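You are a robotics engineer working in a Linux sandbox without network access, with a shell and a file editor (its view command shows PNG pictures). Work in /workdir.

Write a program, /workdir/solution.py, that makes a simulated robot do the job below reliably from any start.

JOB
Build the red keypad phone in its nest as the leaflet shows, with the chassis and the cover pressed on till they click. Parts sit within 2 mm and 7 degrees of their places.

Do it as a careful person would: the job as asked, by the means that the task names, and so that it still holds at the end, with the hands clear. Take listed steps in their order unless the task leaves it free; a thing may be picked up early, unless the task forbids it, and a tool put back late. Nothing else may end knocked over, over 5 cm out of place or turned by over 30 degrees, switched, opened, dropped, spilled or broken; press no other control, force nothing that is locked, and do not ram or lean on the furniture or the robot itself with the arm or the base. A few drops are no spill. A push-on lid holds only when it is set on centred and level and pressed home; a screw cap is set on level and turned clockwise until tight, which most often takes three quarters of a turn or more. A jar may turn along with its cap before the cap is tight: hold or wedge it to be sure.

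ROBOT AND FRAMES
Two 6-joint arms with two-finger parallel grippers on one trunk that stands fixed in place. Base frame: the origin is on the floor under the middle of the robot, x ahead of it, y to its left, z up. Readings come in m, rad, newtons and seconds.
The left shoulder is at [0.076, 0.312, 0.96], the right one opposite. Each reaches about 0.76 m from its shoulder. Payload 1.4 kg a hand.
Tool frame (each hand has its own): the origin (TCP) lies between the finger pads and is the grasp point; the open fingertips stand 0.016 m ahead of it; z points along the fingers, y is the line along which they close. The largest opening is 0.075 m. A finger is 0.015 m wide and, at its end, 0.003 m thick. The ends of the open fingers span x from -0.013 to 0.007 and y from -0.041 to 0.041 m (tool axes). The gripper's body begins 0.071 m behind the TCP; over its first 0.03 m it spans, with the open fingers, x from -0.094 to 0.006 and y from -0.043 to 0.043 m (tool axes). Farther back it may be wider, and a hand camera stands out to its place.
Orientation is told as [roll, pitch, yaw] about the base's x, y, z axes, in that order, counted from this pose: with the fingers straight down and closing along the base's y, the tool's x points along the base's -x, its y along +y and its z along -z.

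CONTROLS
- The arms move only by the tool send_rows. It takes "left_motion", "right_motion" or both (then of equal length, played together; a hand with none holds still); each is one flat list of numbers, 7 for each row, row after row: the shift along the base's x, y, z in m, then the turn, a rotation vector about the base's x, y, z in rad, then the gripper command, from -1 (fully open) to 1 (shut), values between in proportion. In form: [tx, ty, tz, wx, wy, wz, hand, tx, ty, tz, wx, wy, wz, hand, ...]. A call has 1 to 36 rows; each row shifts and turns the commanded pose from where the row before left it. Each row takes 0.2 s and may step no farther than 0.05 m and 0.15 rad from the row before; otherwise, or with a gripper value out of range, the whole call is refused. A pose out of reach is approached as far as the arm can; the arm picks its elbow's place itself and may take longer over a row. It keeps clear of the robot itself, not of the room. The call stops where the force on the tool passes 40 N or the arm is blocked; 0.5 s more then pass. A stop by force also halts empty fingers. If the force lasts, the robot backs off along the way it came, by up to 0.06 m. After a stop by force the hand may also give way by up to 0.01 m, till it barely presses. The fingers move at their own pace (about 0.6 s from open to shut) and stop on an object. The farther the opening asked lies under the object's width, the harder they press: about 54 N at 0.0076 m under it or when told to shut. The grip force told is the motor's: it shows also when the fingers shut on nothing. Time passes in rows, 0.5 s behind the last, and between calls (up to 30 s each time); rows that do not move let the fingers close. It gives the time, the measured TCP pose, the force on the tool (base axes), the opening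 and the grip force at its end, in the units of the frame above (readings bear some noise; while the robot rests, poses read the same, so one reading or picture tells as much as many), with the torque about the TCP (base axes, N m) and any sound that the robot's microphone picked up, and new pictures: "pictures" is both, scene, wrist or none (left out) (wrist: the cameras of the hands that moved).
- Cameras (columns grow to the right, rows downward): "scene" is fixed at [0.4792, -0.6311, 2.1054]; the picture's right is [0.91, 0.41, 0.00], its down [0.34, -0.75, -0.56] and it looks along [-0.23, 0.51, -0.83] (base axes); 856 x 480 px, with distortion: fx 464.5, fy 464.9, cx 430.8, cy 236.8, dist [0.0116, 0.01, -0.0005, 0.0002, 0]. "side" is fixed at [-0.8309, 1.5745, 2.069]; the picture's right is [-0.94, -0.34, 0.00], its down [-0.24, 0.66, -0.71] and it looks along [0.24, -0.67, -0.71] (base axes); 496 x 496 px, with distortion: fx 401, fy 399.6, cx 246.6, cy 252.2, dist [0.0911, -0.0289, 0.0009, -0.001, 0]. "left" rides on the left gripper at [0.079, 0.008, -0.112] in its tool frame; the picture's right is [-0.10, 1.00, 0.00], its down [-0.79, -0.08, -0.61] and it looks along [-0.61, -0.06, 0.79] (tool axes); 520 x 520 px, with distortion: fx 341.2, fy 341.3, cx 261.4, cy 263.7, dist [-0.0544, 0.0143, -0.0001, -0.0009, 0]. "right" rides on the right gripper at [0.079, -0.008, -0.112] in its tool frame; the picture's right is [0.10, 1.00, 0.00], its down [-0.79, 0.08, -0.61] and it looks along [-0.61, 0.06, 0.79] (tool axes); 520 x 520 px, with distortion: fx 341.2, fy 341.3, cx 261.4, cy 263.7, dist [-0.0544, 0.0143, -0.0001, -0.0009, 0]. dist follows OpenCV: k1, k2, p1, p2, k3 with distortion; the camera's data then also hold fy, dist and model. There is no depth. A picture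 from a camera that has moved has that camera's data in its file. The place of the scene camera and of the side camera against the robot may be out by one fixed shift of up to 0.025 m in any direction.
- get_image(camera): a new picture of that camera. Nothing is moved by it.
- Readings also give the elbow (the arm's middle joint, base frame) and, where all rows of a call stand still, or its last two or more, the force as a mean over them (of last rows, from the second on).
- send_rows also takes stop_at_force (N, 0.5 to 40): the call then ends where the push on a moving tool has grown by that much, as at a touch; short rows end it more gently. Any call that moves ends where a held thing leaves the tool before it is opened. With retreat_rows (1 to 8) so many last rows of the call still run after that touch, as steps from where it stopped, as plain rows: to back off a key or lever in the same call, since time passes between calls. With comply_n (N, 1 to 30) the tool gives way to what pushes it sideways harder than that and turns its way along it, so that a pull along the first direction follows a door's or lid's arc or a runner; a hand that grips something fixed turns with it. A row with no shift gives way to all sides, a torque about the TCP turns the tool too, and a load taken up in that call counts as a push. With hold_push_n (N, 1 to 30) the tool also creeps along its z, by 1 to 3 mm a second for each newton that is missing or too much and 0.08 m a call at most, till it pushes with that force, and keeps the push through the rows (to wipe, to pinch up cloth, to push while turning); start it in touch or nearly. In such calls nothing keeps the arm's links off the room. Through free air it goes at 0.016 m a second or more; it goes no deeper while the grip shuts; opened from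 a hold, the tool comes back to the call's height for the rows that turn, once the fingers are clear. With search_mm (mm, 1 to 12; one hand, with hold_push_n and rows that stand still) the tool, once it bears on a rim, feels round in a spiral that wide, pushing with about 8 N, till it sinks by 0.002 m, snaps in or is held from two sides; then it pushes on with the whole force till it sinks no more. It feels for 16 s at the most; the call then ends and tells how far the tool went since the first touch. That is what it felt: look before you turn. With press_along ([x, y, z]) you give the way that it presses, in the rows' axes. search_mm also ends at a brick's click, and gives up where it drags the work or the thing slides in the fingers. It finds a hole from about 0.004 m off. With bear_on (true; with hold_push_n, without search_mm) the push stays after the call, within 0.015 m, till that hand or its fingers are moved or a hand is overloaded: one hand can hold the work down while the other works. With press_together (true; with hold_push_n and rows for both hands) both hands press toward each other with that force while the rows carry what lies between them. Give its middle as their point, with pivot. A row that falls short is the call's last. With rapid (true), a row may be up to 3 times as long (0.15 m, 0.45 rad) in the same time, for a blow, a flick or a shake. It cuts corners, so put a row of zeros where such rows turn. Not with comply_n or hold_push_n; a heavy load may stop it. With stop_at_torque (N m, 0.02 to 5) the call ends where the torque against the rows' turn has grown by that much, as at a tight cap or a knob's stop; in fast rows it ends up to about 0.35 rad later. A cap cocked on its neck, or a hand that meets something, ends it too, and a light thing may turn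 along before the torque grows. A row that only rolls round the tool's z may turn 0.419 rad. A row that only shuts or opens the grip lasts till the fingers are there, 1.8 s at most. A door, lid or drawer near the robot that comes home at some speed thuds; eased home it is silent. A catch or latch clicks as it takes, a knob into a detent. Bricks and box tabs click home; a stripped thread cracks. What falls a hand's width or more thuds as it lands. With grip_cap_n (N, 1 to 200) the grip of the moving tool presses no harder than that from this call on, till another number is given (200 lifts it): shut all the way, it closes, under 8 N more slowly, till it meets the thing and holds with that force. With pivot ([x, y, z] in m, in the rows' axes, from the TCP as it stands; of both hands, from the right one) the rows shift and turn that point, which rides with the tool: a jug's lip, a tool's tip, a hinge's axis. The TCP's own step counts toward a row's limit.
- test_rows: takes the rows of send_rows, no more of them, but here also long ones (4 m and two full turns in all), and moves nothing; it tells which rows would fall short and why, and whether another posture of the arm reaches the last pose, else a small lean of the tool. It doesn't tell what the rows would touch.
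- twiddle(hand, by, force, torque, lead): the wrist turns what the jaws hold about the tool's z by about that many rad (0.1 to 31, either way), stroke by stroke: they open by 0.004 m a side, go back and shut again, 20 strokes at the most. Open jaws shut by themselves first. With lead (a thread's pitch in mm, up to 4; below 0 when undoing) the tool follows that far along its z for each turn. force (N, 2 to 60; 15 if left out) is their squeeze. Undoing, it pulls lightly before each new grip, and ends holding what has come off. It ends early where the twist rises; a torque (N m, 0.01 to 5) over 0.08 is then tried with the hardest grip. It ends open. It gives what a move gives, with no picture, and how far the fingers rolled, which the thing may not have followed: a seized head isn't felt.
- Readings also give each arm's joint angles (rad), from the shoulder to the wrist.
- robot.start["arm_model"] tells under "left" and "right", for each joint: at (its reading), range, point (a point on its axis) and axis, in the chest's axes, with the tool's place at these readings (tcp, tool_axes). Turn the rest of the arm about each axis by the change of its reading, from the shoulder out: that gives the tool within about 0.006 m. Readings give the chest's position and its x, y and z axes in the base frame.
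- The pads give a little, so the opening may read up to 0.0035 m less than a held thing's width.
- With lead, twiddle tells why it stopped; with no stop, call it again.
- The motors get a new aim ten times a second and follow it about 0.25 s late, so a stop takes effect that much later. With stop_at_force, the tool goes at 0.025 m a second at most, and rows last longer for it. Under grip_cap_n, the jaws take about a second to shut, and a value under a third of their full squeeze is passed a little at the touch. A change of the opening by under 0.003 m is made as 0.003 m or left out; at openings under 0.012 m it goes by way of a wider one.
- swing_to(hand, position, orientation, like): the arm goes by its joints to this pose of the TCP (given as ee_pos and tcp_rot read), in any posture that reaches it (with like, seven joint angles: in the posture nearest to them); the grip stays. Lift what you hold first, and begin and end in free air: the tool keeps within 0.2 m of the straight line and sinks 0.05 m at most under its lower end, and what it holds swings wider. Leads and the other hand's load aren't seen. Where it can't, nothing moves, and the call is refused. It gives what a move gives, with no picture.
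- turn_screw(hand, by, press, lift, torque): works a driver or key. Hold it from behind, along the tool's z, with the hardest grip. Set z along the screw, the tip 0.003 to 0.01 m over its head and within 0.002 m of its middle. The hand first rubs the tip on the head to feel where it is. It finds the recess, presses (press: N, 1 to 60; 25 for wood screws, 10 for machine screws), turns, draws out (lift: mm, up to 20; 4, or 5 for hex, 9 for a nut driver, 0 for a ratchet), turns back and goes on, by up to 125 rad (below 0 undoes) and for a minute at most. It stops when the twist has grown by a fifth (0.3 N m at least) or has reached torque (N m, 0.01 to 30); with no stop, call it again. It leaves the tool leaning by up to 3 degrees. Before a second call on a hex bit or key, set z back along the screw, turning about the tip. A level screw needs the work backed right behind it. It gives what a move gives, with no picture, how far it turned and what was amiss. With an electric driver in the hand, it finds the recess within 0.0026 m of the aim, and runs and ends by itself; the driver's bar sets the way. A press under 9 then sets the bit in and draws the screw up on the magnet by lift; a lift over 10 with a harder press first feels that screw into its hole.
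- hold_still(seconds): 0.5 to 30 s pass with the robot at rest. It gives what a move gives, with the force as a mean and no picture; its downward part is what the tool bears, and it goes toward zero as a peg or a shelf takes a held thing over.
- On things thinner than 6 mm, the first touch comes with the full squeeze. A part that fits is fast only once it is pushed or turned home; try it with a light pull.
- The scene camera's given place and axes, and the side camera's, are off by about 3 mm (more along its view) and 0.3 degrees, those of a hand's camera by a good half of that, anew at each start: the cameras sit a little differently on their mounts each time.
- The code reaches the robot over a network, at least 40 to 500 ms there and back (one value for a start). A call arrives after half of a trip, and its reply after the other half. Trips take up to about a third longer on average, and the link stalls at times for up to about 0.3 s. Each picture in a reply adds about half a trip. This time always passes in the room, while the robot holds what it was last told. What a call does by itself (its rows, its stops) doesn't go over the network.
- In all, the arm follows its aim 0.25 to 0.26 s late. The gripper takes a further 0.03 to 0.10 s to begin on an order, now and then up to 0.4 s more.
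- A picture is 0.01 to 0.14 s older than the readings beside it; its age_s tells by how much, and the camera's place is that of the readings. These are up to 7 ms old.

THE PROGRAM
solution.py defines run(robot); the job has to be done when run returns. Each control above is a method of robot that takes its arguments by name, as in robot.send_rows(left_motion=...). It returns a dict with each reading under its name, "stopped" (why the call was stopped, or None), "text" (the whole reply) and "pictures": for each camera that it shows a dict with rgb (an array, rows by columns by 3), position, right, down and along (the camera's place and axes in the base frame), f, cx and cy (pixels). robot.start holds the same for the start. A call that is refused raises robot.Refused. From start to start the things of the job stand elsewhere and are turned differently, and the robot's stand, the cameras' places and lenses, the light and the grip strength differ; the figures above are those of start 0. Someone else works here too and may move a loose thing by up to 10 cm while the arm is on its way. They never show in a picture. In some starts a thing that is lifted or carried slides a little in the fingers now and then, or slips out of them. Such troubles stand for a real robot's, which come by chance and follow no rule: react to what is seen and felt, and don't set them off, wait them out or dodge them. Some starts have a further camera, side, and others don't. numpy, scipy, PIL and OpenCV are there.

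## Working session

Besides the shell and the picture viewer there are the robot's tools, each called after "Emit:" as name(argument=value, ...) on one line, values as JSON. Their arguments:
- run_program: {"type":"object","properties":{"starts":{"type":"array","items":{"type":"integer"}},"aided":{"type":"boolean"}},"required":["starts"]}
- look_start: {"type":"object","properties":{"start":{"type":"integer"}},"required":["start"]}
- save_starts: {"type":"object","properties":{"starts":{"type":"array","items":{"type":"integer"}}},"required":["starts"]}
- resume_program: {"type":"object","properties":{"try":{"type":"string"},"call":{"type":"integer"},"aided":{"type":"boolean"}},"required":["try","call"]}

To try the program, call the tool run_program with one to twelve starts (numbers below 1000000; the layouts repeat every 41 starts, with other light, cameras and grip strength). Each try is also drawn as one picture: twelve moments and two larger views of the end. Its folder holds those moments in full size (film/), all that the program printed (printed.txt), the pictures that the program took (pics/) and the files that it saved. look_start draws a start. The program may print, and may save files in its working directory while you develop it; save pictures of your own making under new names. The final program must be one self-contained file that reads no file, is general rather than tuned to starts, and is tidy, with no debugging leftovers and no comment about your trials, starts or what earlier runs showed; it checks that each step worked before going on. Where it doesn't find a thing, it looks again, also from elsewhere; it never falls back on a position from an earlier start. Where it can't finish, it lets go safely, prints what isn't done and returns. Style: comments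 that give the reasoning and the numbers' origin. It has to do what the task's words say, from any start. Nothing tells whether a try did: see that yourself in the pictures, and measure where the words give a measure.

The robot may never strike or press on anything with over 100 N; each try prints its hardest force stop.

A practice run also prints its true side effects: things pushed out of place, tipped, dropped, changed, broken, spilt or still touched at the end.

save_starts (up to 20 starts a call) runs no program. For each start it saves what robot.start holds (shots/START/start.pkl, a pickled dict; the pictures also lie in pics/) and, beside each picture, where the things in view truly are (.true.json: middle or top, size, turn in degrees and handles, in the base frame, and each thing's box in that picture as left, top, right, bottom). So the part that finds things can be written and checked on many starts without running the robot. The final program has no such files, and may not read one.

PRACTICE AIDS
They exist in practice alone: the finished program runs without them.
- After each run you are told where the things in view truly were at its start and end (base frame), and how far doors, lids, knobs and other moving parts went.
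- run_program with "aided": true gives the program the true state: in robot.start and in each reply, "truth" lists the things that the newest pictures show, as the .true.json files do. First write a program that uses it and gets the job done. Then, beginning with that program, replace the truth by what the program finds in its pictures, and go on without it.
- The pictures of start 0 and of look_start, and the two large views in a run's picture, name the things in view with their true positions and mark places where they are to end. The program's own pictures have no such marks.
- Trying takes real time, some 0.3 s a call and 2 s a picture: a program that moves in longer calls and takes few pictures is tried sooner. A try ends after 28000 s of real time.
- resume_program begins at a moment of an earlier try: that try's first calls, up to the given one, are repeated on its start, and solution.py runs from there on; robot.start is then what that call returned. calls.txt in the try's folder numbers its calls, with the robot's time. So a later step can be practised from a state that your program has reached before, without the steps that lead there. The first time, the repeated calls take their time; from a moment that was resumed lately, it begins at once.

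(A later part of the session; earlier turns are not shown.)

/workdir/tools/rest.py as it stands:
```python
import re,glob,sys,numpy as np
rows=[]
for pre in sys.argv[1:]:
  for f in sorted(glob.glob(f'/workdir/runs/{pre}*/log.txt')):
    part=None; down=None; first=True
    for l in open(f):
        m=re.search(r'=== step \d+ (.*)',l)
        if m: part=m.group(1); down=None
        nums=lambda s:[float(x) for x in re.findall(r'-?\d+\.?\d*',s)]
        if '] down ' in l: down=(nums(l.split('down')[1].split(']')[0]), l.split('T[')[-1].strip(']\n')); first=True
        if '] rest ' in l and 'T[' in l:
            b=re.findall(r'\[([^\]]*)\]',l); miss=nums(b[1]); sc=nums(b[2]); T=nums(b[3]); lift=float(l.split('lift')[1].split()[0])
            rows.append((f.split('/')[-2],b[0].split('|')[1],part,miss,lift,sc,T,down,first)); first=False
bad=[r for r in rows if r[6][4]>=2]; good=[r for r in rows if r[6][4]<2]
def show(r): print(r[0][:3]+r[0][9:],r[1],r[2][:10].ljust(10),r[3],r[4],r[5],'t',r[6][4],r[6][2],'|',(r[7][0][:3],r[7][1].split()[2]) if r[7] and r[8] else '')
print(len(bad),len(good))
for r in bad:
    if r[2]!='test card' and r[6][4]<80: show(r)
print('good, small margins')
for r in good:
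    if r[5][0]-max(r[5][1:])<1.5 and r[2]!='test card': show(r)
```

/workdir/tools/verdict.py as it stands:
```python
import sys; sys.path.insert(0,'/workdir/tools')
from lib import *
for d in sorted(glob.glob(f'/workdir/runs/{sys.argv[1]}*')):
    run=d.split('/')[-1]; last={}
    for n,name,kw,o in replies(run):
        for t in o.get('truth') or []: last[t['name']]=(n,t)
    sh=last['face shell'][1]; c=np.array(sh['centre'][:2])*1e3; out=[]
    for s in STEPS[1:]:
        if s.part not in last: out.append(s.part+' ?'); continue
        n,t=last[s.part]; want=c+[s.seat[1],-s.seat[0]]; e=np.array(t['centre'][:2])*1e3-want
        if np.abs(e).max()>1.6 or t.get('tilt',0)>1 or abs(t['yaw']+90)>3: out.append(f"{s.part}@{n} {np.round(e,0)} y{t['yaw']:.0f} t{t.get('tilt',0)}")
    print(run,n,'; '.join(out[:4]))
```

Emit:
run_program(starts=[146,147,149,150,151,152,154,155,156,157,159,160], aided=true)

```text
start 146: the program ran to its end; ended at 2309 s after 1234 calls; force stops 0; side effects: none; picture: runs/050_start146/film.png
truly, at the start (base frame, m): face shell middle [0.325, 0.175, 0.755], turned -114.0 degrees; earpiece middle [0.552, 0.119, 0.752], turned -114.0 degrees; display middle [0.492, 0.146, 0.752], turned -114.0 degrees; keypad middle [0.457, 0.069, 0.752], turned -114.0 degrees; microphone middle [0.517, 0.042, 0.752], turned -114.0 degrees; main board middle [0.403, 0.139, 0.751], turned -114.0 degrees; camera middle [0.539, -0.274, 0.753], turned -85.0 degrees; torch lamp middle [0.543, -0.318, 0.753], turned -85.0 degrees; loudspeaker middle [0.483, -0.404, 0.753], turned -85.0 degrees; vibration motor middle [0.548, -0.361, 0.753], turned -85.0 degrees; small battery middle [0.472, -0.29, 0.753], turned -85.0 degrees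; aerial middle [0.478, -0.352, 0.753], turned -85.0 degrees; test card middle [0.552, -0.405, 0.75], turned -85.0 degrees; chassis middle [0.315, -0.162, 0.746], turned 169.0 degrees; battery cover middle [0.289, -0.394, 0.747], turned 5.0 degrees; thumb nut middle [0.319, 0.402, 0.747], turned -90.0 degrees
truly, at the end (base frame, m): face shell middle [0.434, -0.09, 0.753], turned -90.0 degrees; display middle [0.434, -0.067, 0.752], turned -90.0 degrees; keypad middle [0.434, -0.114, 0.752], turned -90.0 degrees; main board middle [0.435, -0.09, 0.756], turned -90.0 degrees; camera middle [0.427, -0.04, 0.762], turned -90.0 degrees; torch lamp middle [0.45, -0.04, 0.762], turned -90.0 degrees; loudspeaker middle [0.483, -0.404, 0.753], turned -85.0 degrees; vibration motor middle [0.434, -0.072, 0.762], turned -91.0 degrees; small battery middle [0.472, -0.29, 0.753], turned -85.0 degrees; aerial middle [0.478, -0.352, 0.753], turned -85.0 degrees; test card middle [0.552, -0.405, 0.75], turned -85.0 degrees; chassis middle [0.434, -0.09, 0.758], turned -90.0 degrees; battery cover middle [0.289, -0.394, 0.747], turned 5.0 degrees; blue parts mat middle [0.423, 0.13, 0.745], turned -114.0 degrees; blue parts mat middle [0.426, -0.351, 0.745], turned -85.0 degrees; keypad phone leaflet middle [0.753, -0.092, 0.873], turned -91.0 degrees
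    self.pick(step, grip, exact=stage is None or crowding(self.world, part, grip, part.frame) < -1.5)
    ~~~~~~~~~^^^^^^^^^^^^^^^^^^^^^^^^^^^^^^^^^^^^^^^^^^^^^^^^^^^^^^^^^^^^^^^^^^^^^^^^^^^^^^^^^^^^^^^^
  File "solution.py", line 1593, in pick
    raise Trouble(f'the fingers get no hold on the {part.name}')
<run_path>.Trouble: the fingers get no hold on the camera

start 147: the program ran to its end; ended at 1570 s after 1026 calls; force stops 0; side effects: none; picture: runs/050_start147/film.png
truly, at the start (base frame, m): face shell middle [0.285, 0.33, 0.755], turned -95.0 degrees; earpiece middle [0.518, 0.351, 0.752], turned -95.0 degrees; display middle [0.452, 0.357, 0.752], turned -95.0 degrees; keypad middle [0.445, 0.273, 0.752], turned -95.0 degrees; main board middle [0.371, 0.322, 0.751], turned -95.0 degrees; loudspeaker middle [0.415, -0.214, 0.753], turned -96.0 degrees; vibration motor middle [0.486, -0.185, 0.753], turned -96.0 degrees; small battery middle [0.426, -0.101, 0.753], turned -96.0 degrees; aerial middle [0.42, -0.163, 0.753], turned -96.0 degrees; test card middle [0.482, -0.229, 0.75], turned -96.0 degrees; chassis middle [0.221, -0.183, 0.748], turned -109.0 degrees; battery cover middle [0.321, -0.043, 0.747], turned -41.0 degrees; thumb nut middle [0.269, 0.494, 0.747], turned -90.0 degrees; thumb nut middle [0.269, 0.552, 0.747], turned -90.0 degrees; stop sleeve middle [0.339, 0.504, 0.752], turned -90.0 degrees; stop sleeve middle [0.339, 0.556, 0.752], turned -90.0 degrees
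truly, at the end (base frame, m): face shell middle [0.384, 0.06, 0.753], turned -90.0 degrees; display middle [0.385, 0.083, 0.752], turned -90.0 degrees; keypad middle [0.385, 0.036, 0.752], turned -90.0 degrees; main board middle [0.385, 0.06, 0.756], turned -90.0 degrees; small battery middle [0.385, 0.032, 0.762], turned -90.0 degrees; chassis middle [0.384, 0.06, 0.758], turned -90.0 degrees; battery cover middle [0.384, 0.06, 0.763], turned -90.0 degrees; thumb nut middle [0.269, 0.494, 0.747], turned -90.0 degrees; stop sleeve middle [0.339, 0.504, 0.752], turned -90.0 degrees; blue parts mat middle [0.393, 0.32, 0.745], turned -95.0 degrees; thumb nut middle [0.269, 0.552, 0.747], turned -90.0 degrees; stop sleeve middle [0.339, 0.556, 0.752], turned -90.0 degrees; thumb nut middle [0.269, 0.61, 0.747], turned -90.0 degrees; stop sleeve middle [0.339, 0.608, 0.752], turned -90.0 degrees; blue parts mat middle [0.369, -0.152, 0.745], turned -95.0 degrees; clamp bar middle [0.449, 0.594, 0.745], turned -90.0 degrees
done 1026 182

start 149: the program ran to its end; ended at 2263 s after 1069 calls; force stops 0; side effects: none; picture: runs/050_start149/film.png
truly, at the start (base frame, m): face shell middle [0.332, 0.305, 0.755], turned -84.0 degrees; earpiece middle [0.556, 0.371, 0.752], turned -84.0 degrees; display middle [0.491, 0.364, 0.752], turned -84.0 degrees; keypad middle [0.5, 0.281, 0.752], turned -84.0 degrees; microphone middle [0.565, 0.288, 0.752], turned -84.0 degrees; main board middle [0.418, 0.314, 0.751], turned -84.0 degrees; camera middle [0.519, -0.09, 0.753], turned -104.0 degrees; torch lamp middle [0.509, -0.133, 0.753], turned -104.0 degrees; loudspeaker middle [0.424, -0.194, 0.753], turned -104.0 degrees; vibration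 motor middle [0.498, -0.175, 0.753], turned -104.0 degrees; small battery middle [0.451, -0.083, 0.753], turned -104.0 degrees; aerial middle [0.436, -0.144, 0.753], turned -104.0 degrees; test card middle [0.488, -0.218, 0.75], turned -104.0 degrees; chassis middle [0.477, -0.305, 0.746], turned -177.0 degrees; battery cover middle [0.317, -0.108, 0.747], turned 4.0 degrees; thumb nut middle [0.319, 0.494, 0.747], turned -90.0 degrees
truly, at the end (base frame, m): face shell middle [0.434, 0.06, 0.753], turned -90.0 degrees; display middle [0.435, 0.084, 0.752], turned -90.0 degrees; keypad middle [0.435, 0.036, 0.752], turned -90.0 degrees; main board middle [0.435, 0.06, 0.756], turned -90.0 degrees; small battery middle [0.435, 0.033, 0.762], turned -90.0 degrees; chassis middle [0.434, 0.06, 0.758], turned -90.0 degrees; battery cover middle [0.434, 0.06, 0.763], turned -90.0 degrees; thumb nut middle [0.319, 0.494, 0.747], turned -90.0 degrees; stop sleeve middle [0.389, 0.504, 0.752], turned -90.0 degrees; thumb nut middle [0.319, 0.552, 0.747], turned -90.0 degrees; blue parts mat middle [0.44, 0.317, 0.745], turned -84.0 degrees; stop sleeve middle [0.389, 0.556, 0.752], turned -90.0 degrees; thumb nut middle [0.319, 0.61, 0.747], turned -90.0 degrees; stop sleeve middle [0.389, 0.608, 0.752], turned -90.0 degrees; thumb nut middle [0.319, 0.668, 0.747], turned -90.0 degrees; stop sleeve middle [0.389, 0.66, 0.752], turned -90.0 degrees
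done 1069 241

start 150: the program ran to its end; ended at 2122 s after 1098 calls; force stops 0; side effects: none; picture: runs/050_start150/film.png
truly, at the start (base frame, m): face shell middle [0.244, 0.325, 0.755], turned -89.0 degrees; earpiece middle [0.474, 0.369, 0.752], turned -89.0 degrees; display middle [0.408, 0.369, 0.752], turned -89.0 degrees; keypad middle [0.409, 0.285, 0.752], turned -89.0 degrees; microphone middle [0.475, 0.285, 0.752], turned -89.0 degrees; main board middle [0.33, 0.326, 0.751], turned -89.0 degrees; camera middle [0.516, -0.058, 0.753], turned -87.0 degrees; torch lamp middle [0.518, -0.102, 0.753], turned -87.0 degrees; loudspeaker middle [0.455, -0.186, 0.753], turned -87.0 degrees; vibration motor middle [0.521, -0.146, 0.753], turned -87.0 degrees; small battery middle [0.448, -0.072, 0.753], turned -87.0 degrees; aerial middle [0.452, -0.134, 0.753], turned -87.0 degrees; test card middle [0.523, -0.19, 0.75], turned -87.0 degrees; chassis middle [0.25, 0.077, 0.746], turned -160.0 degrees; battery cover middle [0.311, -0.196, 0.747], turned -82.0 degrees; blue parts mat middle [0.352, 0.326, 0.745], turned -89.0 degrees
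truly, at the end (base frame, m): face shell middle [0.384, 0.11, 0.753], turned -90.0 degrees; keypad middle [0.384, 0.086, 0.752], turned -90.0 degrees; main board middle [0.384, 0.11, 0.756], turned -91.0 degrees; loudspeaker middle [0.385, 0.143, 0.762], turned -90.0 degrees; small battery middle [0.384, 0.083, 0.762], turned -90.0 degrees; aerial middle [0.384, 0.057, 0.762], turned -90.0 degrees; test card middle [0.385, 0.113, 0.762], turned -90.0 degrees; chassis middle [0.384, 0.11, 0.758], turned -90.0 degrees; battery cover middle [0.384, 0.11, 0.763], turned -90.0 degrees; blue parts mat middle [0.352, 0.326, 0.745], turned -89.0 degrees; thumb nut middle [0.269, 0.544, 0.747], turned -90.0 degrees; stop sleeve middle [0.339, 0.554, 0.752], turned -90.0 degrees; thumb nut middle [0.269, 0.602, 0.747], turned -90.0 degrees; stop sleeve middle [0.339, 0.606, 0.752], turned -90.0 degrees; thumb nut middle [0.269, 0.66, 0.747], turned -90.0 degrees; stop sleeve middle [0.339, 0.658, 0.752], turned -90.0 degrees
done 1098 245

start 151: the program ran to its end; ended at 2168 s after 1038 calls; force stops 0; side effects: none; picture: runs/050_start151/film.png
truly, at the start (base frame, m): face shell middle [0.305, 0.215, 0.755], turned -96.0 degrees; earpiece middle [0.538, 0.233, 0.752], turned -96.0 degrees; display middle [0.473, 0.24, 0.752], turned -96.0 degrees; keypad middle [0.464, 0.156, 0.752], turned -96.0 degrees; microphone middle [0.53, 0.15, 0.752], turned -96.0 degrees; main board middle [0.391, 0.206, 0.751], turned -96.0 degrees; loudspeaker middle [0.518, -0.276, 0.753], turned -101.0 degrees; small battery middle [0.54, -0.164, 0.753], turned -101.0 degrees; aerial middle [0.528, -0.225, 0.753], turned -101.0 degrees; test card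 middle [0.584, -0.296, 0.75], turned -101.0 degrees; chassis middle [0.34, -0.162, 0.749], turned 92.0 degrees; battery cover middle [0.434, -0.297, 0.747], turned -125.0 degrees; blue parts mat middle [0.413, 0.204, 0.745], turned -96.0 degrees; blue parts mat middle [0.478, -0.209, 0.745], turned -101.0 degrees
truly, at the end (base frame, m): face shell middle [0.434, 0.01, 0.753], turned -90.0 degrees; display middle [0.434, 0.033, 0.752], turned -90.0 degrees; keypad middle [0.434, -0.015, 0.752], turned -90.0 degrees; main board middle [0.435, 0.009, 0.756], turned -90.0 degrees; loudspeaker middle [0.434, 0.043, 0.762], turned -91.0 degrees; small battery middle [0.434, -0.018, 0.762], turned -90.0 degrees; aerial middle [0.434, -0.044, 0.762], turned -90.0 degrees; test card middle [0.435, 0.012, 0.762], turned -90.0 degrees; chassis middle [0.434, 0.01, 0.758], turned -90.0 degrees; battery cover middle [0.434, 0.01, 0.763], turned -90.0 degrees; thumb nut middle [0.319, 0.444, 0.747], turned -90.0 degrees; thumb nut middle [0.319, 0.502, 0.747], turned -90.0 degrees; stop sleeve middle [0.389, 0.454, 0.752], turned -90.0 degrees; stop sleeve middle [0.389, 0.506, 0.752], turned -90.0 degrees; thumb nut middle [0.319, 0.56, 0.747], turned -90.0 degrees; stop sleeve middle [0.389, 0.558, 0.752], turned -90.0 degrees
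done 1038 228

start 152: the program ran to its end; ended at 1475 s after 814 calls; force stops 0; side effects: none; picture: runs/050_start152/film.png
truly, at the start (base frame, m): face shell middle [0.274, 0.198, 0.755], turned -85.0 degrees; earpiece middle [0.499, 0.26, 0.752], turned -85.0 degrees; display middle [0.433, 0.254, 0.752], turned -85.0 degrees; keypad middle [0.441, 0.17, 0.752], turned -85.0 degrees; microphone middle [0.507, 0.176, 0.752], turned -85.0 degrees; main board middle [0.359, 0.205, 0.751], turned -85.0 degrees; camera middle [0.477, -0.185, 0.753], turned -90.0 degrees; torch lamp middle [0.477, -0.229, 0.753], turned -90.0 degrees; loudspeaker middle [0.408, -0.309, 0.753], turned -90.0 degrees; vibration motor middle [0.477, -0.273, 0.753], turned -90.0 degrees; small battery middle [0.409, -0.195, 0.753], turned -90.0 degrees; aerial middle [0.409, -0.257, 0.753], turned -90.0 degrees; test card middle [0.476, -0.317, 0.75], turned -90.0 degrees; chassis middle [0.259, -0.061, 0.746], turned -144.0 degrees; battery cover middle [0.308, -0.307, 0.747], turned 93.0 degrees; blue parts mat middle [0.357, -0.25, 0.745], turned -90.0 degrees
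truly, at the end (base frame, m): face shell middle [0.384, -0.04, 0.753], turned -90.0 degrees; earpiece middle [0.384, 0.013, 0.752], turned -90.0 degrees; display middle [0.384, -0.017, 0.752], turned -90.0 degrees; keypad middle [0.384, -0.064, 0.752], turned -90.0 degrees; main board middle [0.384, -0.041, 0.756], turned -90.0 degrees; small battery middle [0.385, -0.068, 0.762], turned -90.0 degrees; aerial middle [0.384, -0.094, 0.762], turned -90.0 degrees; chassis middle [0.384, -0.04, 0.758], turned -90.0 degrees; battery cover middle [0.384, -0.04, 0.763], turned -90.0 degrees; thumb nut middle [0.269, 0.394, 0.747], turned -90.0 degrees; stop sleeve middle [0.339, 0.404, 0.752], turned -90.0 degrees; thumb nut middle [0.269, 0.452, 0.747], turned -90.0 degrees; stop sleeve middle [0.339, 0.456, 0.752], turned -90.0 degrees; thumb nut middle [0.269, 0.51, 0.747], turned -90.0 degrees; stop sleeve middle [0.339, 0.508, 0.752], turned -90.0 degrees; blue parts mat middle [0.357, -0.25, 0.745], turned -90.0 degrees
done 814 183

start 154: the program ran to its end; ended at 2515 s after 1713 calls; force stops 0; side effects: none; picture: runs/050_start154/film.png
truly, at the start (base frame, m): face shell middle [0.321, 0.376, 0.755], turned -113.0 degrees; earpiece middle [0.55, 0.326, 0.752], turned -113.0 degrees; display middle [0.489, 0.351, 0.752], turned -113.0 degrees; keypad middle [0.456, 0.274, 0.752], turned -113.0 degrees; main board middle [0.401, 0.342, 0.751], turned -113.0 degrees; camera middle [0.528, -0.067, 0.753], turned -92.0 degrees; torch lamp middle [0.527, -0.111, 0.753], turned -92.0 degrees; loudspeaker middle [0.457, -0.189, 0.753], turned -92.0 degrees; vibration motor middle [0.526, -0.155, 0.753], turned -92.0 degrees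; small battery middle [0.46, -0.075, 0.753], turned -92.0 degrees; aerial middle [0.458, -0.137, 0.753], turned -92.0 degrees; test card middle [0.525, -0.199, 0.75], turned -92.0 degrees; chassis middle [0.321, 0.093, 0.746], turned 178.0 degrees; battery cover middle [0.295, -0.202, 0.747], turned 11.0 degrees; thumb nut middle [0.319, 0.544, 0.747], turned -90.0 degrees; thumb nut middle [0.319, 0.602, 0.747], turned -90.0 degrees
truly, at the end (base frame, m): face shell middle [0.434, 0.111, 0.753], turned -90.0 degrees; display middle [0.434, 0.134, 0.752], turned -90.0 degrees; keypad middle [0.434, 0.086, 0.752], turned -90.0 degrees; main board middle [0.435, 0.11, 0.756], turned -90.0 degrees; torch lamp middle [0.451, 0.161, 0.762], turned -90.0 degrees; loudspeaker middle [0.436, 0.143, 0.762], turned -90.0 degrees; vibration motor middle [0.436, 0.128, 0.762], turned -90.0 degrees; small battery middle [0.46, -0.075, 0.753], turned -92.0 degrees; aerial middle [0.435, 0.057, 0.762], turned -90.0 degrees; chassis middle [0.436, 0.11, 0.758], turned -90.0 degrees; battery cover middle [0.295, -0.201, 0.747], turned 11.0 degrees; thumb nut middle [0.319, 0.544, 0.747], turned -90.0 degrees; blue parts mat middle [0.421, 0.334, 0.745], turned -113.0 degrees; stop sleeve middle [0.389, 0.554, 0.752], turned -90.0 degrees; thumb nut middle [0.319, 0.602, 0.747], turned -90.0 degrees; stop sleeve middle [0.389, 0.606, 0.752], turned -90.0 degrees
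solution.py:1318: RuntimeWarning: Mean of empty slice.
  return pose(axes, [*-face[touching, :2].mean(0), lift])
  ret = um.true_divide(
  r = _umath_linalg.det(a, signature=signature)
    u, s, vh = gufunc(a, signature=signature)
               ~~~~~~^^^^^^^^^^^^^^^^^^^^^^^^
    raise LinAlgError("SVD did not converge")
numpy.linalg.LinAlgError: SVD did not converge

start 155: the program ran to its end; ended at 1336 s after 840 calls; force stops 0; side effects: none; picture: runs/050_start155/film.png
truly, at the start (base frame, m): face shell middle [0.243, 0.22, 0.755], turned -102.0 degrees; earpiece middle [0.477, 0.212, 0.752], turned -102.0 degrees; display middle [0.412, 0.226, 0.752], turned -102.0 degrees; keypad middle [0.394, 0.144, 0.752], turned -102.0 degrees; microphone middle [0.459, 0.13, 0.752], turned -102.0 degrees; main board middle [0.327, 0.202, 0.751], turned -102.0 degrees; camera middle [0.486, -0.17, 0.753], turned -89.0 degrees; torch lamp middle [0.487, -0.214, 0.753], turned -89.0 degrees; loudspeaker middle [0.421, -0.295, 0.753], turned -89.0 degrees; vibration motor middle [0.488, -0.258, 0.753], turned -89.0 degrees; small battery middle [0.418, -0.181, 0.753], turned -89.0 degrees; aerial middle [0.42, -0.243, 0.753], turned -89.0 degrees; test card middle [0.489, -0.302, 0.75], turned -89.0 degrees; chassis middle [0.239, -0.12, 0.748], turned 166.0 degrees; battery cover middle [0.204, -0.317, 0.746], turned 99.0 degrees; blue parts mat middle [0.368, -0.238, 0.745], turned -89.0 degrees
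truly, at the end (base frame, m): face shell middle [0.384, -0.04, 0.753], turned -90.0 degrees; earpiece middle [0.384, 0.013, 0.752], turned -90.0 degrees; display middle [0.384, -0.017, 0.752], turned -90.0 degrees; keypad middle [0.384, -0.064, 0.752], turned -90.0 degrees; main board middle [0.384, -0.041, 0.756], turned -89.0 degrees; camera middle [0.376, 0.01, 0.762], turned -89.0 degrees; small battery middle [0.384, -0.068, 0.762], turned -89.0 degrees; aerial middle [0.385, -0.094, 0.762], turned -90.0 degrees; chassis middle [0.384, -0.04, 0.758], turned -90.0 degrees; battery cover middle [0.384, -0.04, 0.763], turned -90.0 degrees; thumb nut middle [0.269, 0.394, 0.747], turned -90.0 degrees; thumb nut middle [0.269, 0.452, 0.747], turned -90.0 degrees; stop sleeve middle [0.339, 0.404, 0.752], turned -90.0 degrees; stop sleeve middle [0.339, 0.456, 0.752], turned -90.0 degrees; thumb nut middle [0.269, 0.51, 0.747], turned -90.0 degrees; stop sleeve middle [0.339, 0.508, 0.752], turned -90.0 degrees
done 840 171

start 156: the program ran to its end; ended at 3160 s after 1662 calls; force stops 0; side effects: kp mat b is still touched; picture: runs/050_start156/film.png
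truly, at the start (base frame, m): face shell middle [0.381, 0.254, 0.755], turned -98.0 degrees; earpiece middle [0.615, 0.263, 0.752], turned -98.0 degrees; display middle [0.55, 0.272, 0.752], turned -98.0 degrees; keypad middle [0.538, 0.189, 0.752], turned -98.0 degrees; microphone middle [0.603, 0.179, 0.752], turned -98.0 degrees; main board middle [0.466, 0.242, 0.751], turned -98.0 degrees; camera middle [0.584, -0.142, 0.753], turned -90.0 degrees; torch lamp middle [0.584, -0.186, 0.753], turned -90.0 degrees; loudspeaker middle [0.516, -0.266, 0.753], turned -90.0 degrees; small battery middle [0.516, -0.152, 0.753], turned -90.0 degrees; aerial middle [0.516, -0.214, 0.753], turned -90.0 degrees; test card middle [0.584, -0.274, 0.75], turned -90.0 degrees; chassis middle [0.322, -0.283, 0.748], turned -117.0 degrees; battery cover middle [0.693, -0.3, 0.744], turned -103.0 degrees; thumb nut middle [0.369, 0.444, 0.747], turned -90.0 degrees; thumb nut middle [0.369, 0.502, 0.747], turned -90.0 degrees
truly, at the end (base frame, m): face shell middle [0.484, 0.01, 0.753], turned -90.0 degrees; display middle [0.484, 0.033, 0.752], turned -90.0 degrees; keypad middle [0.484, -0.014, 0.752], turned -90.0 degrees; main board middle [0.484, 0.01, 0.756], turned -89.0 degrees; camera middle [0.476, 0.06, 0.762], turned -90.0 degrees; torch lamp middle [0.499, 0.06, 0.762], turned -90.0 degrees; loudspeaker middle [0.484, 0.043, 0.762], turned -89.0 degrees; vibration motor middle [0.484, 0.027, 0.762], turned -90.0 degrees; small battery middle [0.52, -0.151, 0.753], turned -90.0 degrees; aerial middle [0.484, -0.044, 0.762], turned -90.0 degrees; test card middle [0.589, -0.262, 0.748], turned -90.0 degrees; chassis middle [0.484, 0.01, 0.758], turned -90.0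 degrees; battery cover middle [0.693, -0.3, 0.744], turned -103.0 degrees; blue parts mat middle [0.468, -0.207, 0.745], turned -90.0 degrees; thumb nut middle [0.369, 0.444, 0.747], turned -90.0 degrees; thumb nut middle [0.369, 0.502, 0.747], turned -90.0 degrees
    self.pick(step, grip, exact=stage is None or crowding(self.world, part, grip, part.frame) < -1.5)
    ~~~~~~~~~^^^^^^^^^^^^^^^^^^^^^^^^^^^^^^^^^^^^^^^^^^^^^^^^^^^^^^^^^^^^^^^^^^^^^^^^^^^^^^^^^^^^^^^^
  File "solution.py", line 1593, in pick
    raise Trouble(f'the fingers get no hold on the {part.name}')
<run_path>.Trouble: the fingers get no hold on the test card

start 157: the program ran to its end; ended at 1439 s after 1190 calls; force stops 0; side effects: none; picture: runs/050_start157/film.png
truly, at the start (base frame, m): face shell middle [0.261, 0.24, 0.755], turned -96.0 degrees; earpiece middle [0.494, 0.258, 0.752], turned -96.0 degrees; display middle [0.428, 0.265, 0.752], turned -96.0 degrees; keypad middle [0.42, 0.181, 0.752], turned -96.0 degrees; microphone middle [0.485, 0.174, 0.752], turned -96.0 degrees; main board middle [0.346, 0.231, 0.751], turned -96.0 degrees; camera middle [0.475, -0.131, 0.753], turned -88.0 degrees; torch lamp middle [0.476, -0.175, 0.753], turned -88.0 degrees; loudspeaker middle [0.411, -0.257, 0.753], turned -88.0 degrees; vibration motor middle [0.478, -0.219, 0.753], turned -88.0 degrees; small battery middle [0.408, -0.143, 0.753], turned -88.0 degrees; aerial middle [0.409, -0.205, 0.753], turned -88.0 degrees; test card middle [0.479, -0.263, 0.75], turned -88.0 degrees; chassis middle [0.371, -0.333, 0.747], turned 151.0 degrees; battery cover middle [0.186, -0.063, 0.746], turned -84.0 degrees; thumb nut middle [0.269, 0.444, 0.747],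 turned -90.0 degrees
truly, at the end (base frame, m): face shell middle [0.384, 0.01, 0.753], turned -90.0 degrees; earpiece middle [0.384, 0.062, 0.752], turned -90.0 degrees; display middle [0.384, 0.033, 0.752], turned -90.0 degrees; keypad middle [0.384, -0.015, 0.752], turned -90.0 degrees; main board middle [0.384, 0.009, 0.756], turned -90.0 degrees; camera middle [0.377, 0.06, 0.762], turned -90.0 degrees; loudspeaker middle [0.385, 0.042, 0.762], turned -90.0 degrees; vibration motor middle [0.384, 0.027, 0.762], turned -90.0 degrees; small battery middle [0.384, -0.018, 0.762], turned -90.0 degrees; aerial middle [0.384, -0.044, 0.762], turned -90.0 degrees; test card middle [0.384, 0.012, 0.762], turned -90.0 degrees; chassis middle [0.384, 0.01, 0.758], turned -90.0 degrees; battery cover middle [0.384, 0.01, 0.763], turned -90.0 degrees; thumb nut middle [0.269, 0.444, 0.747], turned -90.0 degrees; stop sleeve middle [0.339, 0.454, 0.752], turned -90.0 degrees; thumb nut middle [0.269, 0.502, 0.747], turned -90.0 degrees
done 1190 182

start 159: the program ran to its end; ended at 1863 s after 1116 calls; force stops 3, the hardest at 40 N; side effects: none; picture: runs/050_start159/film.png
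truly, at the start (base frame, m): face shell middle [0.362, 0.293, 0.755], turned -92.0 degrees; earpiece middle [0.593, 0.327, 0.752], turned -92.0 degrees; display middle [0.527, 0.329, 0.752], turned -92.0 degrees; keypad middle [0.524, 0.245, 0.752], turned -92.0 degrees; microphone middle [0.59, 0.243, 0.752], turned -92.0 degrees; main board middle [0.448, 0.29, 0.751], turned -92.0 degrees; camera middle [0.622, -0.101, 0.753], turned -98.0 degrees; torch lamp middle [0.616, -0.145, 0.753], turned -98.0 degrees; loudspeaker middle [0.538, -0.214, 0.753], turned -98.0 degrees; vibration motor middle [0.61, -0.188, 0.753], turned -98.0 degrees; small battery middle [0.554, -0.101, 0.753], turned -98.0 degrees; aerial middle [0.545, -0.163, 0.753], turned -98.0 degrees; test card middle [0.604, -0.232, 0.75], turned -98.0 degrees; chassis middle [0.501, -0.283, 0.747], turned 17.0 degrees; battery cover middle [0.36, 0.033, 0.744], turned -158.0 degrees; thumb nut middle [0.369, 0.494, 0.747], turned -90.0 degrees
truly, at the end (base frame, m): face shell middle [0.484, 0.06, 0.753], turned -90.0 degrees; display middle [0.484, 0.084, 0.752], turned -90.0 degrees; keypad middle [0.487, 0.036, 0.753], turned -90.0 degrees; main board middle [0.483, 0.061, 0.757], turned -90.0 degrees; camera middle [0.622, -0.101, 0.753], turned -98.0 degrees; torch lamp middle [0.616, -0.145, 0.753], turned -98.0 degrees; loudspeaker middle [0.538, -0.214, 0.753], turned -98.0 degrees; vibration motor middle [0.61, -0.188, 0.753], turned -98.0 degrees; small battery middle [0.554, -0.101, 0.753], turned -98.0 degrees; aerial middle [0.545, -0.163, 0.753], turned -98.0 degrees; test card middle [0.604, -0.232, 0.75], turned -98.0 degrees; chassis middle [0.483, 0.061, 0.759], turned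 -90.0 degrees; battery cover middle [0.361, 0.034, 0.744], turned -158.0 degrees; blue parts mat middle [0.494, -0.15, 0.745], turned -98.0 degrees; blue parts mat middle [0.47, 0.289, 0.745], turned -92.0 degrees; keypad phone leaflet middle [0.805, 0.092, 0.873], turned -84.0 degrees
    job.assemble(STEPS[i])
    ~~~~~~~~~~~~^^^^^^^^^^
  File "solution.py", line 1966, in assemble
    raise Trouble(f'the {step.part} does not click home')
<run_path>.Trouble: the chassis does not click home

start 160: the program ran to its end; ended at 996 s after 1352 calls; force stops 0; side effects: none; picture: runs/050_start160/film.png
truly, at the start (base frame, m): face shell middle [0.334, 0.16, 0.755], turned -89.0 degrees; display middle [0.497, 0.206, 0.752], turned -89.0 degrees; keypad middle [0.499, 0.122, 0.752], turned -89.0 degrees; main board middle [0.42, 0.162, 0.751], turned -89.0 degrees; loudspeaker middle [0.541, -0.404, 0.753], turned -85.0 degrees; vibration motor middle [0.605, -0.363, 0.753], turned -85.0 degrees; small battery middle [0.531, -0.291, 0.753], turned -85.0 degrees; aerial middle [0.536, -0.353, 0.753], turned -85.0 degrees; test card middle [0.609, -0.406, 0.75], turned -85.0 degrees; chassis middle [0.396, -0.298, 0.749], turned -38.0 degrees; battery cover middle [0.588, -0.16, 0.744], turned 116.0 degrees; thumb nut middle [0.369, 0.402, 0.747], turned -90.0 degrees; thumb nut middle [0.369, 0.46, 0.747], turned -90.0 degrees; thumb nut middle [0.369, 0.344, 0.747], turned -90.0 degrees; thumb nut middle [0.369, 0.518, 0.747], turned -90.0 degrees; stop sleeve middle [0.439, 0.406, 0.752], turned -90.0 degrees
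truly, at the end (base frame, m): face shell middle [0.484, -0.09, 0.753], turned -90.0 degrees; display middle [0.497, 0.206, 0.752], turned -89.0 degrees; keypad middle [0.499, 0.122, 0.752], turned -89.0 degrees; microphone middle [0.484, -0.144, 0.752], turned -90.0 degrees; main board middle [0.42, 0.162, 0.751], turned -89.0 degrees; camera middle [0.598, -0.275, 0.753], turned -85.0 degrees; torch lamp middle [0.602, -0.319, 0.753], turned -85.0 degrees; loudspeaker middle [0.541, -0.404, 0.753], turned -85.0 degrees; vibration motor middle [0.605, -0.363, 0.753], turned -85.0 degrees; small battery middle [0.531, -0.291, 0.753], turned -85.0 degrees; aerial middle [0.536, -0.353, 0.753], turned -85.0 degrees; test card middle [0.609, -0.406, 0.75], turned -85.0 degrees; chassis middle [0.396, -0.298, 0.749], turned -38.0 degrees; battery cover middle [0.588, -0.16, 0.744], turned 116.0 degrees; thumb nut middle [0.369, 0.402, 0.747], turned -90.0 degrees; thumb nut middle [0.369, 0.46, 0.747], turned -90.0 degrees
    self.arm, way, after = plan_swing(world, part)
                           ~~~~~~~~~~^^^^^^^^^^^^^
  File "solution.py", line 1488, in plan_swing
    raise Trouble(f'no hand reaches the {part.name}')
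<run_path>.Trouble: no hand reaches the earpiece
```

```bash
cd /workdir; python tools/verdict.py 050; for d in runs/050_*; do echo $d $(stat -c %y $d/log.txt | cut -c12-19) $(grep -c TROUBLE $d/log.txt) troubles $(grep -c '] ramp' $d/log.txt) ramps $(grep -c suspect $d/log.txt) suspects $(grep '=== step' $d/log.txt | sed -E 's/\[[0-9]+\|[0-9]+\|([0-9]+)\].*/\1/' | awk 'NR>1{printf "%d ", $1-p} {p=$1}'); done; python tools/rest.py 050 | tail -40
```

```text
050_start146 1234 aerial@1234 [  44. -209.] y-85 t0; loudspeaker@1234 [  49. -347.] y-85 t0; test card@1234 [ 118. -317.] y-85 t0; small battery@1234 [  38. -172.] y-85 t0
050_start147 1026 
050_start149 1069 
050_start150 1098 
050_start151 1038 
050_start152 814 
050_start154 1713 chassis@1713 [ 2. -1.] y-90 t0; vibration motor@1713 [ 2. -1.] y-90 t0; camera@1713 [ 2. -1.] y-90 t0; loudspeaker@1713 [ 2. -1.] y-90 t0
050_start155 840 
050_start156 1662 test card@1662 [ 105. -274.] y-90 t35; small battery@1662 [  36. -133.] y-90 t0; battery cover@1662 [ 209. -310.] y-103 t0
050_start157 1190 
050_start159 1116 keypad@1116 [ 3. -0.] y-90 t3; main board@1116 [-1.  1.] y-90 t3; vibration motor@1116 [ 126. -266.] y-98 t0; torch lamp@1116 [ 116. -256.] y-98 t0
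050_start160 1352 earpiece@523 [ 88. 244.] y-89 t42; keypad@1352 [ 15. 236.] y-89 t0; display@1352 [ 13. 272.] y-89 t0; main board@1352 [-64. 252.] y-89 t0
runs/050_start146 00:03:29 4 troubles 6 ramps 0 suspects 129 114 89 134 83 86 128 136 69
runs/050_start147 23:40:23 0 troubles 0 ramps 0 suspects 113 51 66 102 64 75 244 93 140 125 65 70 87 68 172
runs/050_start149 23:55:32 4 troubles 1 ramps 1 suspects 110 59 87 65 82 131 239 238 149 201 67 157 98 131 412
runs/050_start150 23:51:10 0 troubles 6 ramps 0 suspects 649 76 69 59 63 76 119 125 144 143 64 129 145 74 156
runs/050_start151 23:53:57 3 troubles 1 ramps 0 suspects 97 85 79 79 87 125 308 193 185 336 84 87 124 124 139
runs/050_start152 23:38:44 1 troubles 1 ramps 0 suspects 91 65 63 60 64 88 148 62 124 124 77 72 159 87 155
runs/050_start154 00:16:18 7 troubles 0 ramps 0 suspects 86 48 51 60 94 127 112 135 114 156 73 138
runs/050_start155 23:36:10 0 troubles 0 ramps 0 suspects 83 84 56 59 64 77 124 159 58 64 72 84 78 64 174
runs/050_start156 00:13:48 9 troubles 0 ramps 0 suspects 112 93 139 82 84 91 135 149 216 149 80 187
runs/050_start157 23:38:36 0 troubles 0 ramps 0 suspects 126 51 58 49 58 78 116 59 61 152 62 81 139 61 250
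runs/050_start159 23:51:36 1 troubles 0 ramps 1 suspects 90 85 220 66 65 109
runs/050_start160 23:24:24 6 troubles 0 ramps 0 suspects 133 100
050156 15 face shell [0.2, 0.2, 0.1, 0.3, 0.0, 0.1] 0.08 [9.5, 9.5, 9.0, 9.3, 9.1] t 0.0 8.0 | ([0.8, 0.3, 0.6], '8')
050156 39 earpiece   [0.3, -0.3, 0.1, 0.0, -0.5, -0.8] 0.15 [7.6, 6.9, 6.9, 6.3, 5.0] t 0.0 9.0 | ([0.2, -0.1, 0.4], '9')
050156 48 keypad     [0.5, -0.3, -0.2, 0.2, 0.2, -0.0] -0.23 [10.4, 9.9, 9.9, 9.9, 10.0] t 0.0 9.0 | ([1.2, -0.3, 0.8], '11')
050156 57 display    [-0.1, -0.3, -0.2, 0.3, -0.0, -0.2] -0.21 [9.2, 8.4, 8.6, 8.0, 8.4] t 0.0 9.0 | ([-0.0, 0.2, 1.2], '11')
050156 59 main board [0.1, -0.3, 0.0, 0.3, 0.3, -0.4] 0.03 [7.4, 3.9, 4.2, 7.1, 4.4] t 0.0 9.0 | 
050156 59 main board [0.4, -0.3, -0.2, -0.0, 0.1, 0.0] -0.19 [10.3, 9.8, 9.8, 9.8, 9.8] t 0.0 9.0 | 
050156 59 main board [-0.2, -0.3, -0.1, 0.3, 0.2, -0.0] -0.14 [8.8, 8.4, 7.7, 7.7, 8.2] t 0.0 9.0 | 
050156 68 main board [-0.9, -0.2, -0.0, 0.9, -0.1, 0.2] 0.22 [10.0, 9.3, 9.4, 9.4, 9.3] t 0.0 14.0 | ([-0.4, -0.2, 0.2], '15')
050156 70 chassis    [-0.8, -0.3, 0.0, 0.8, -0.0, 0.2] 0.21 [9.9, 9.1, 9.4, 9.3, 9.2] t 0.0 14.0 | 
050156 79 chassis    [-0.2, -1.0, -0.2, -0.1, 0.3, 0.3] -0.19 [5.9, 4.8, 5.1, 4.8, 5.2] t 0.0 13.0 | ([-0.8, -0.8, 0.4], '13')
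050156 132 camera     [0.8, 0.9, -0.3, -1.7, 0.3, -1.1] -0.13 [6.0, 3.8, 4.0, 4.9, 4.7] t 0.0 19.0 | ([0.8, 0.0, 1.6], '20')
050157 17 face shell [0.3, 0.2, -0.0, 0.1, -0.1, -0.1] -0.0 [9.0, 9.3, 9.1, 9.4, 8.9] t 0.0 8.0 | ([0.2, 0.2, 1.8], '8')
050157 44 keypad     [0.3, -0.2, -0.2, 0.1, 0.4, 0.0] -0.19 [10.2, 9.7, 9.7, 9.6, 9.7] t 0.0 9.0 | ([0.7, -0.5, -0.1], '10')
050157 53 display    [0.1, -0.2, -0.2, 0.2, 0.0, -0.4] -0.21 [8.8, 8.4, 8.4, 7.3, 8.2] t 0.0 9.0 | ([0.4, -0.3, -0.0], '10')
050157 55 main board [0.2, -0.2, -0.2, 0.0, 0.3, 0.0] -0.22 [10.2, 9.7, 9.8, 9.7, 9.8] t 0.0 9.0 | 
050157 55 main board [0.1, -0.2, -0.2, 0.3, 0.1, -0.4] -0.18 [9.4, 8.1, 8.4, 8.1, 8.6] t 0.0 9.0 | 
050157 64 main board [0.3, -0.4, -0.0, 0.6, -0.1, 0.2] 0.11 [9.8, 9.2, 9.2, 9.4, 9.3] t 0.0 14.0 | ([0.6, -0.2, 0.9], '15')
050157 66 chassis    [0.3, -0.4, -0.0, 0.5, -0.0, 0.2] 0.05 [9.7, 9.1, 9.0, 9.4, 9.2] t 0.0 14.0 | 
050157 75 chassis    [0.2, 0.1, -0.4, 0.3, 0.5, -0.1] -0.14 [6.1, 5.5, 5.2, 5.4, 5.3] t 0.0 13.0 | ([0.5, 0.3, 0.8], '13')
050157 114 camera     [0.6, -0.2, 0.4, 0.6, 0.1, 1.4] 0.44 [7.1, 5.7, 4.4, 4.6, 5.0] t 0.0 19.0 | ([0.1, 0.3, 3.1], '20')
050157 135 loudspeake [-0.5, -0.5, 0.4, 0.2, -0.2, 0.5] 0.37 [8.6, 7.2, 6.8, 6.0, 6.6] t 0.0 19.0 | ([0.1, 1.0, 1.6], '20')
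050157 164 small batt [-0.2, 0.1, 0.4, -0.0, 0.3, -0.1] 0.36 [8.5, 6.7, 8.4, 7.9, 5.1] t 0.0 19.0 | ([0.2, 0.5, 0.8], '20')
050157 166 battery co [-0.3, -0.1, -0.2, -0.3, -1.1, 0.5] -0.06 [9.8, 8.9, 7.2, 8.0, 8.3] t 0.0 22.0 | 
050157 166 battery co [-0.2, 0.2, 0.2, -0.0, 0.3, -0.2] 0.2 [9.1, 7.5, 8.8, 8.1, 7.2] t 0.0 19.0 | 
050157 181 battery co [0.4, 0.3, -1.4, -0.3, 0.1, 0.6] -1.34 [7.1, 4.4, 6.2, 5.1, 6.6] t 0.0 20.0 | ([-0.2, 0.6, 0.0], '22')
050159 16 face shell [0.4, -0.0, 0.3, 0.1, 0.0, -0.2] 0.25 [8.4, 8.1, 8.1, 8.3, 7.9] t 0.0 8.0 | ([0.3, 0.1, 0.6], '8')
050159 46 earpiece   [-0.4, -0.2, -0.2, -0.3, -1.0, -0.4] -0.12 [6.3, 5.9, 5.6, 4.6, 4.4] t 0.0 9.0 | ([0.1, 0.7, 2.4], '12')
050159 55 keypad     [0.5, 0.2, -0.1, 0.4, -0.0, -0.1] -0.03 [10.1, 9.6, 9.6, 9.6, 9.6] t 0.0 9.0 | ([0.5, 0.2, 1.0], '10')
050159 64 display    [0.1, 0.1, -0.0, 0.6, -0.6, -0.2] 0.18 [9.1, 8.3, 7.9, 7.8, 7.9] t 0.0 9.0 | ([0.3, 0.6, 0.8], '10')
050159 66 main board [-0.9, 0.4, 1.0, 7.2, 1.5, 1.7] 2.16 [7.1, 3.9, 4.0, 8.7, 4.6] t 0.0 9.0 | 
050159 66 main board [0.5, 0.2, -0.0, 0.3, 0.0, -0.2] -0.02 [10.2, 9.5, 9.7, 9.5, 9.6] t 0.0 9.0 | 
050159 66 main board [0.1, 0.1, -0.0, 0.5, -0.1, -0.2] 0.06 [8.2, 6.8, 7.5, 6.5, 6.6] t 0.0 9.0 | 
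050159 68 main board [-0.1, -0.2, -0.0, -0.1, -2.5, -0.0] 0.15 [7.4, 6.1, 5.6, 5.8, 4.9] t 0.0 9.0 | 
050159 79 main board [-0.5, -0.8, 0.5, 2.0, 0.1, -0.0] 1.2 [8.2, 7.7, 7.7, 8.2, 7.6] t 0.0 14.0 | ([-0.2, -0.8, 0.5], '14')
050159 81 chassis    [-0.6, -0.8, 0.1, 1.4, 0.0, -0.1] 0.57 [9.7, 9.2, 9.1, 9.2, 9.1] t 0.0 14.0 | 
050159 106 chassis    [0.4, 0.5, 1.0, -0.6, 0.6, -0.6] 1.44 [7.0, 6.7, 6.9, 6.8, 6.7] t 1.0 12.0 | ([1.4, 0.6, 2.0], '12')
050159 125 chassis    [-0.2, 0.6, -0.2, 0.0, -0.2, 0.1] -0.21 [7.0, 6.5, 5.9, 6.2, 6.2] t 0.0 13.0 | ([0.2, 0.7, -0.5], '13')
050159 145 chassis    [0.5, 0.8, 0.5, -0.8, 0.7, -0.0] 1.19 [7.0, 6.3, 6.3, 6.4, 6.4] t 1.0 12.0 | ([0.6, 0.9, 0.1], '12')
050159 167 chassis    [-0.3, -0.7, -0.3, 0.2, -0.2, -0.2] -0.26 [6.4, 5.8, 5.8, 5.7, 5.8] t 0.0 13.0 | ([0.1, -0.8, -0.3], '13')
050160 20 face shell [-0.4, 0.2, 0.1, 0.2, -0.3, -0.1] 0.15 [7.9, 8.6, 7.8, 8.4, 8.2] t 0.0 8.0 | ([-0.4, 0.2, 0.2], '8')
```

```bash
cd /workdir && awk '/=== step 9 /,0' runs/050_start146/log.txt | grep -v -E 'make out|  at ' | sed -E 's/slid \[[^]]*\]//' | cut -c1-170 | head -70
```

```text
[514|116|1002] === step 9 camera
[515|116|1002] grip right 90 10 direct
[516|117|1011] pick  [-1.2  1.0 28.1] (0.84 63) 0.94
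[518|118|1014] pick  [1.5 0.4 5.6] (0.78 59) 0.95
[537|119|1038] pick  [-0.0 -0.6  0.4] (0.78 60) 0.95
[538|120|1041] held  [ 0.2 -0.5 -0.4 -0.0 -0.2  0.3] slant 0 (0.63 32) opening -0.70 14.50 T[540 -274 10 y-85 t2]
[539|121|1046] over  [ 1.4 -0.0 17.4 -2.7  0.2 -0.3]  (0.41 14) T[427 -41 35 y-91 t1]
[548|122|1059] hover [ 0.1 -0.3  3.9  3.5  0.0 -0.3]  (0.051 2) T[427 -40 23 y-91 t3]
[552|123|1065] down  [-0.4 -0.2  1.8 -1.5 -0.3  0.5]  (0.34 24) T[427 -39 19 y-90 t2]
[559|124|1075] hover [ 1.0 -0.1  5.4 -0.1 -0.1 -0.2]  (0.33 24) T[427 -41 22 y-91 t2]
[578|125|1096] down  [-0.5  1.5  4.1  0.1  0.1 -0.2]  (0.32 23) T[429 -39 21 y-91 t2]
[598|126|1118] hover [-0.5  0.7  4.5  0.0 -0.1 -0.3]  (0.33 24) T[427 -39 21 y-91 t2]
[621|127|1142] down  [-0.4 -0.1  1.7  0.4  0.2  0.1]  (0.23 18) T[427 -39 19 y-90 t2]
[626|129|1156] rest  [  0.8  -0.4   1.4   0.1 -12.7  -0.1] lift 2.82 [4.6 5.7 4.6 5.1 5.2] 0.89 T[427 -39 19 y-90 t0]
[634|131|1172] ramp [1 0] right [ 0.2 -0.2  0.5] T[427 -39 19 y-90 t0]
[646|133|1192] rest  [ -0.1  -0.9   1.6 -10.1  -0.6   0.2] lift 2.76 [4.4 5.5 4.6 5.2 6.3] 0.89 T[427 -39 19 y-90 t0]
[650|135|1207] ramp [ 0 -1] right [-0.8 -0.4  0.3] T[427 -39 19 y-90 t0]
[662|137|1227] rest  [  0.8  -0.3   1.4   0.3 -12.2  -0.3] lift 2.77 [5.6 6.2 4.0 5.1 5.6] 0.90 T[427 -39 19 y-90 t0]
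[664|137|1227] grip right 180 5 staged
[665|138|1237] pick  [-1.1 -2.4 25.5] (0.63 49) 0.93
[667|139|1241] pick  [1.7 2.6 5.7] (0.61 51) 0.95
[675|140|1251] pick  [-2.5 -0.7  0.6] (0.57 47) 0.95
[683|141|1261] pick  [-1.3 -0.6 -1.7] (0.61 52) 0.95
[684|142|1266] held  [ 2.3  0.3  1.0 -0.2 -0.1  0.1] slant 0 (0.62 30) opening -0.50 9.50 T[427 -40 19 y-90 t0]
[686|143|1278] stage [ 0.5  1.9  1.6  0.2  0.1 -0.4] T[359 -89 19 y-60 t11]
[690|144|1284] staged [ 0.2 -0.5 -0.0  0.0 -0.0  0.1] (0.69 44) T[362 -90 0 y-60 t0]
[691|144|1284] grip right 90 5 direct
[692|145|1292] pick  [-3.0  3.3 29.2] (0.78 52) 0.93
[694|146|1296] pick  [ 0.9 -0.9  6.8] (0.7 46) 0.91
[701|147|1305] pick  [-0.2 -0.7 -0.2] (0.58 39) 0.91
[702|148|1309] held  [ 0.2 -0.2  0.4 -0.0  0.1 -0.1] slant 0 (0.36 12) opening -1.00 17.20 T[362 -90 0 y-60 t0]
[703|149|1314] over  [-2.5  0.9 20.7 -0.4  0.6  0.2]  (0.47 18) T[427 -37 40 y-90 t1]
[712|150|1327] hover [ 1.3  0.9  7.1 -0.6 -0.3  0.1]  (0.31 23) T[427 -41 25 y-90 t1]
[724|151|1340] down  [ 0.8  1.4  1.4  0.3  0.3 -0.5]  (0.33 24) T[427 -40 20 y-90 t2]
[729|153|1355] rest  [  1.0  -0.5   1.4  -0.6 -12.6   0.6] lift 2.82 [5.6 6.1 3.6 4.4 5.8] 0.89 T[427 -40 19 y-90 t0]
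[738|155|1371] ramp [1 0] right [ 0.1  0.2 -0.6] T[427 -40 19 y-90 t0]
[749|157|1390] rest  [  1.1  -0.5   1.3  -0.0 -12.7   0.3] lift 2.66 [5.8 6.0 3.9 5.3 5.9] 0.88 T[427 -40 19 y-90 t0]
[759|159|1413] ramp [1 0] right [0.5 0.1 0.0] T[427 -40 19 y-90 t0]
[771|161|1432] rest  [  0.1  -1.2   1.7 -10.8  -0.3  -0.6] lift 2.90 [5.7 5.4 4.0 5.7 5.9] 0.89 T[427 -40 19 y-90 t0]
[773|161|1432] grip right 90 10 staged
[774|162|1441] pick  [ 0.9 -0.3 24.9] (0.67 51) 0.93
[776|163|1445] pick  [-1.3 -0.8  9.0] (0.67 55) 0.95
[784|164|1455] pick  [-1.7 -0.2 -3.9] (0.6 53) 0.97
[785|165|1459] held  [ 0.1 -2.5  3.8  1.1 -0.1 -0.9] slant 0 (0.64 56) opening 5.50 12.60 T[426 -40 19 y-90 t0]
[786|166|1462] pick  [-2.1 -0.2 -4.3] (0.63 56) 0.97
[791|167|1469] pick  [-2.0  0.1 -3.6] (0.68 57) 0.96
[792|168|1473] held  [ 1.0 -2.5  3.5 -0.6  0.5  1.3] slant 0 (0.6 52) opening 5.50 10.70 T[426 -39 19 y-90 t0]
[793|169|1476] pick  [-1.7 -0.6 -3.6] (0.7 60) 0.97
[801|170|1486] pick  [-1.3  0.2 -3.4] (0.75 64) 0.97
[802|171|1490] held  [ 0.3 -2.0  3.3  0.2  0.3 -0.3] slant 0 (0.6 52) opening 5.50 13.60 T[426 -39 19 y-90 t0]
[803|172|1493] pick  [-1.5  0.4 -3.3] (0.68 58) 0.96
[811|173|1502] pick  [-1.0  0.8 -3.0] (0.78 65) 0.96
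[812|174|1506] held  [-0.3 -1.7  3.0 -0.6 -0.2 -0.5] slant 0 (0.65 56) opening 5.50 10.00 T[426 -39 19 y-90 t0]
[813|175|1510] pick  [-1.1  0.5 -3.1] (0.74 63) 0.96
[821|176|1519] pick  [-1.0  1.4 -3.0] (0.7 60) 0.96
[822|177|1524] held  [-0.1 -1.4  2.8 -0.4 -0.7 -1.0] slant 0 (0.7 60) opening 5.50 13.10 T[426 -39 19 y-90 t0]
[823|178|1528] pick  [-1.0  2.1 -2.9] (0.51 46) 0.96
[831|179|1539] pick  [-1.0  0.4 -2.9] (0.65 55) 0.96
[832|180|1543] held  [-1.0 -3.6  4.2 -1.4 -1.8  0.8] slant 0 (0.76 52) opening 4.00 12.30 T[426 -38 19 y-90 t3]
[833|181|1547] pick  [-1.1 -0.7 -1.6] (0.73 62) 0.96
[833|181|1547] TROUBLE the fingers get no hold on the camera T[426 -39 19 y-90 t0]
[836|181|1551] grip right 180 0 staged
[837|182|1560] pick  [ 0.9  0.6 25.4] (0.51 39) 0.91
[839|183|1565] pick  [-0.5  4.5  2.1] (0.59 39) 0.94
[847|184|1575] pick  [-0.8 -1.2 -2.3] (0.47 43) 0.95
[848|185|1580] held  [ 1.2 -0.0  1.7 -0.6 -1.4  0.3] slant 0 (0.5 22) opening -0.50 9.10 T[427 -39 19 y-90 t5]
[850|186|1592] stage [-1.3  1.7  3.1  0.4  0.1  0.2] T[360 -90 19 y-61 t2]
[854|187|1598] staged [-0.5 -0.1 -0.0 -0.0 -0.0 -0.3] (0.7 47) T[360 -85 0 y-60 t0]
[855|187|1598] grip right 90 5 direct
[856|188|1605] pick  [-0.5  3.9 27.9] (0.74 46) 0.92
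```

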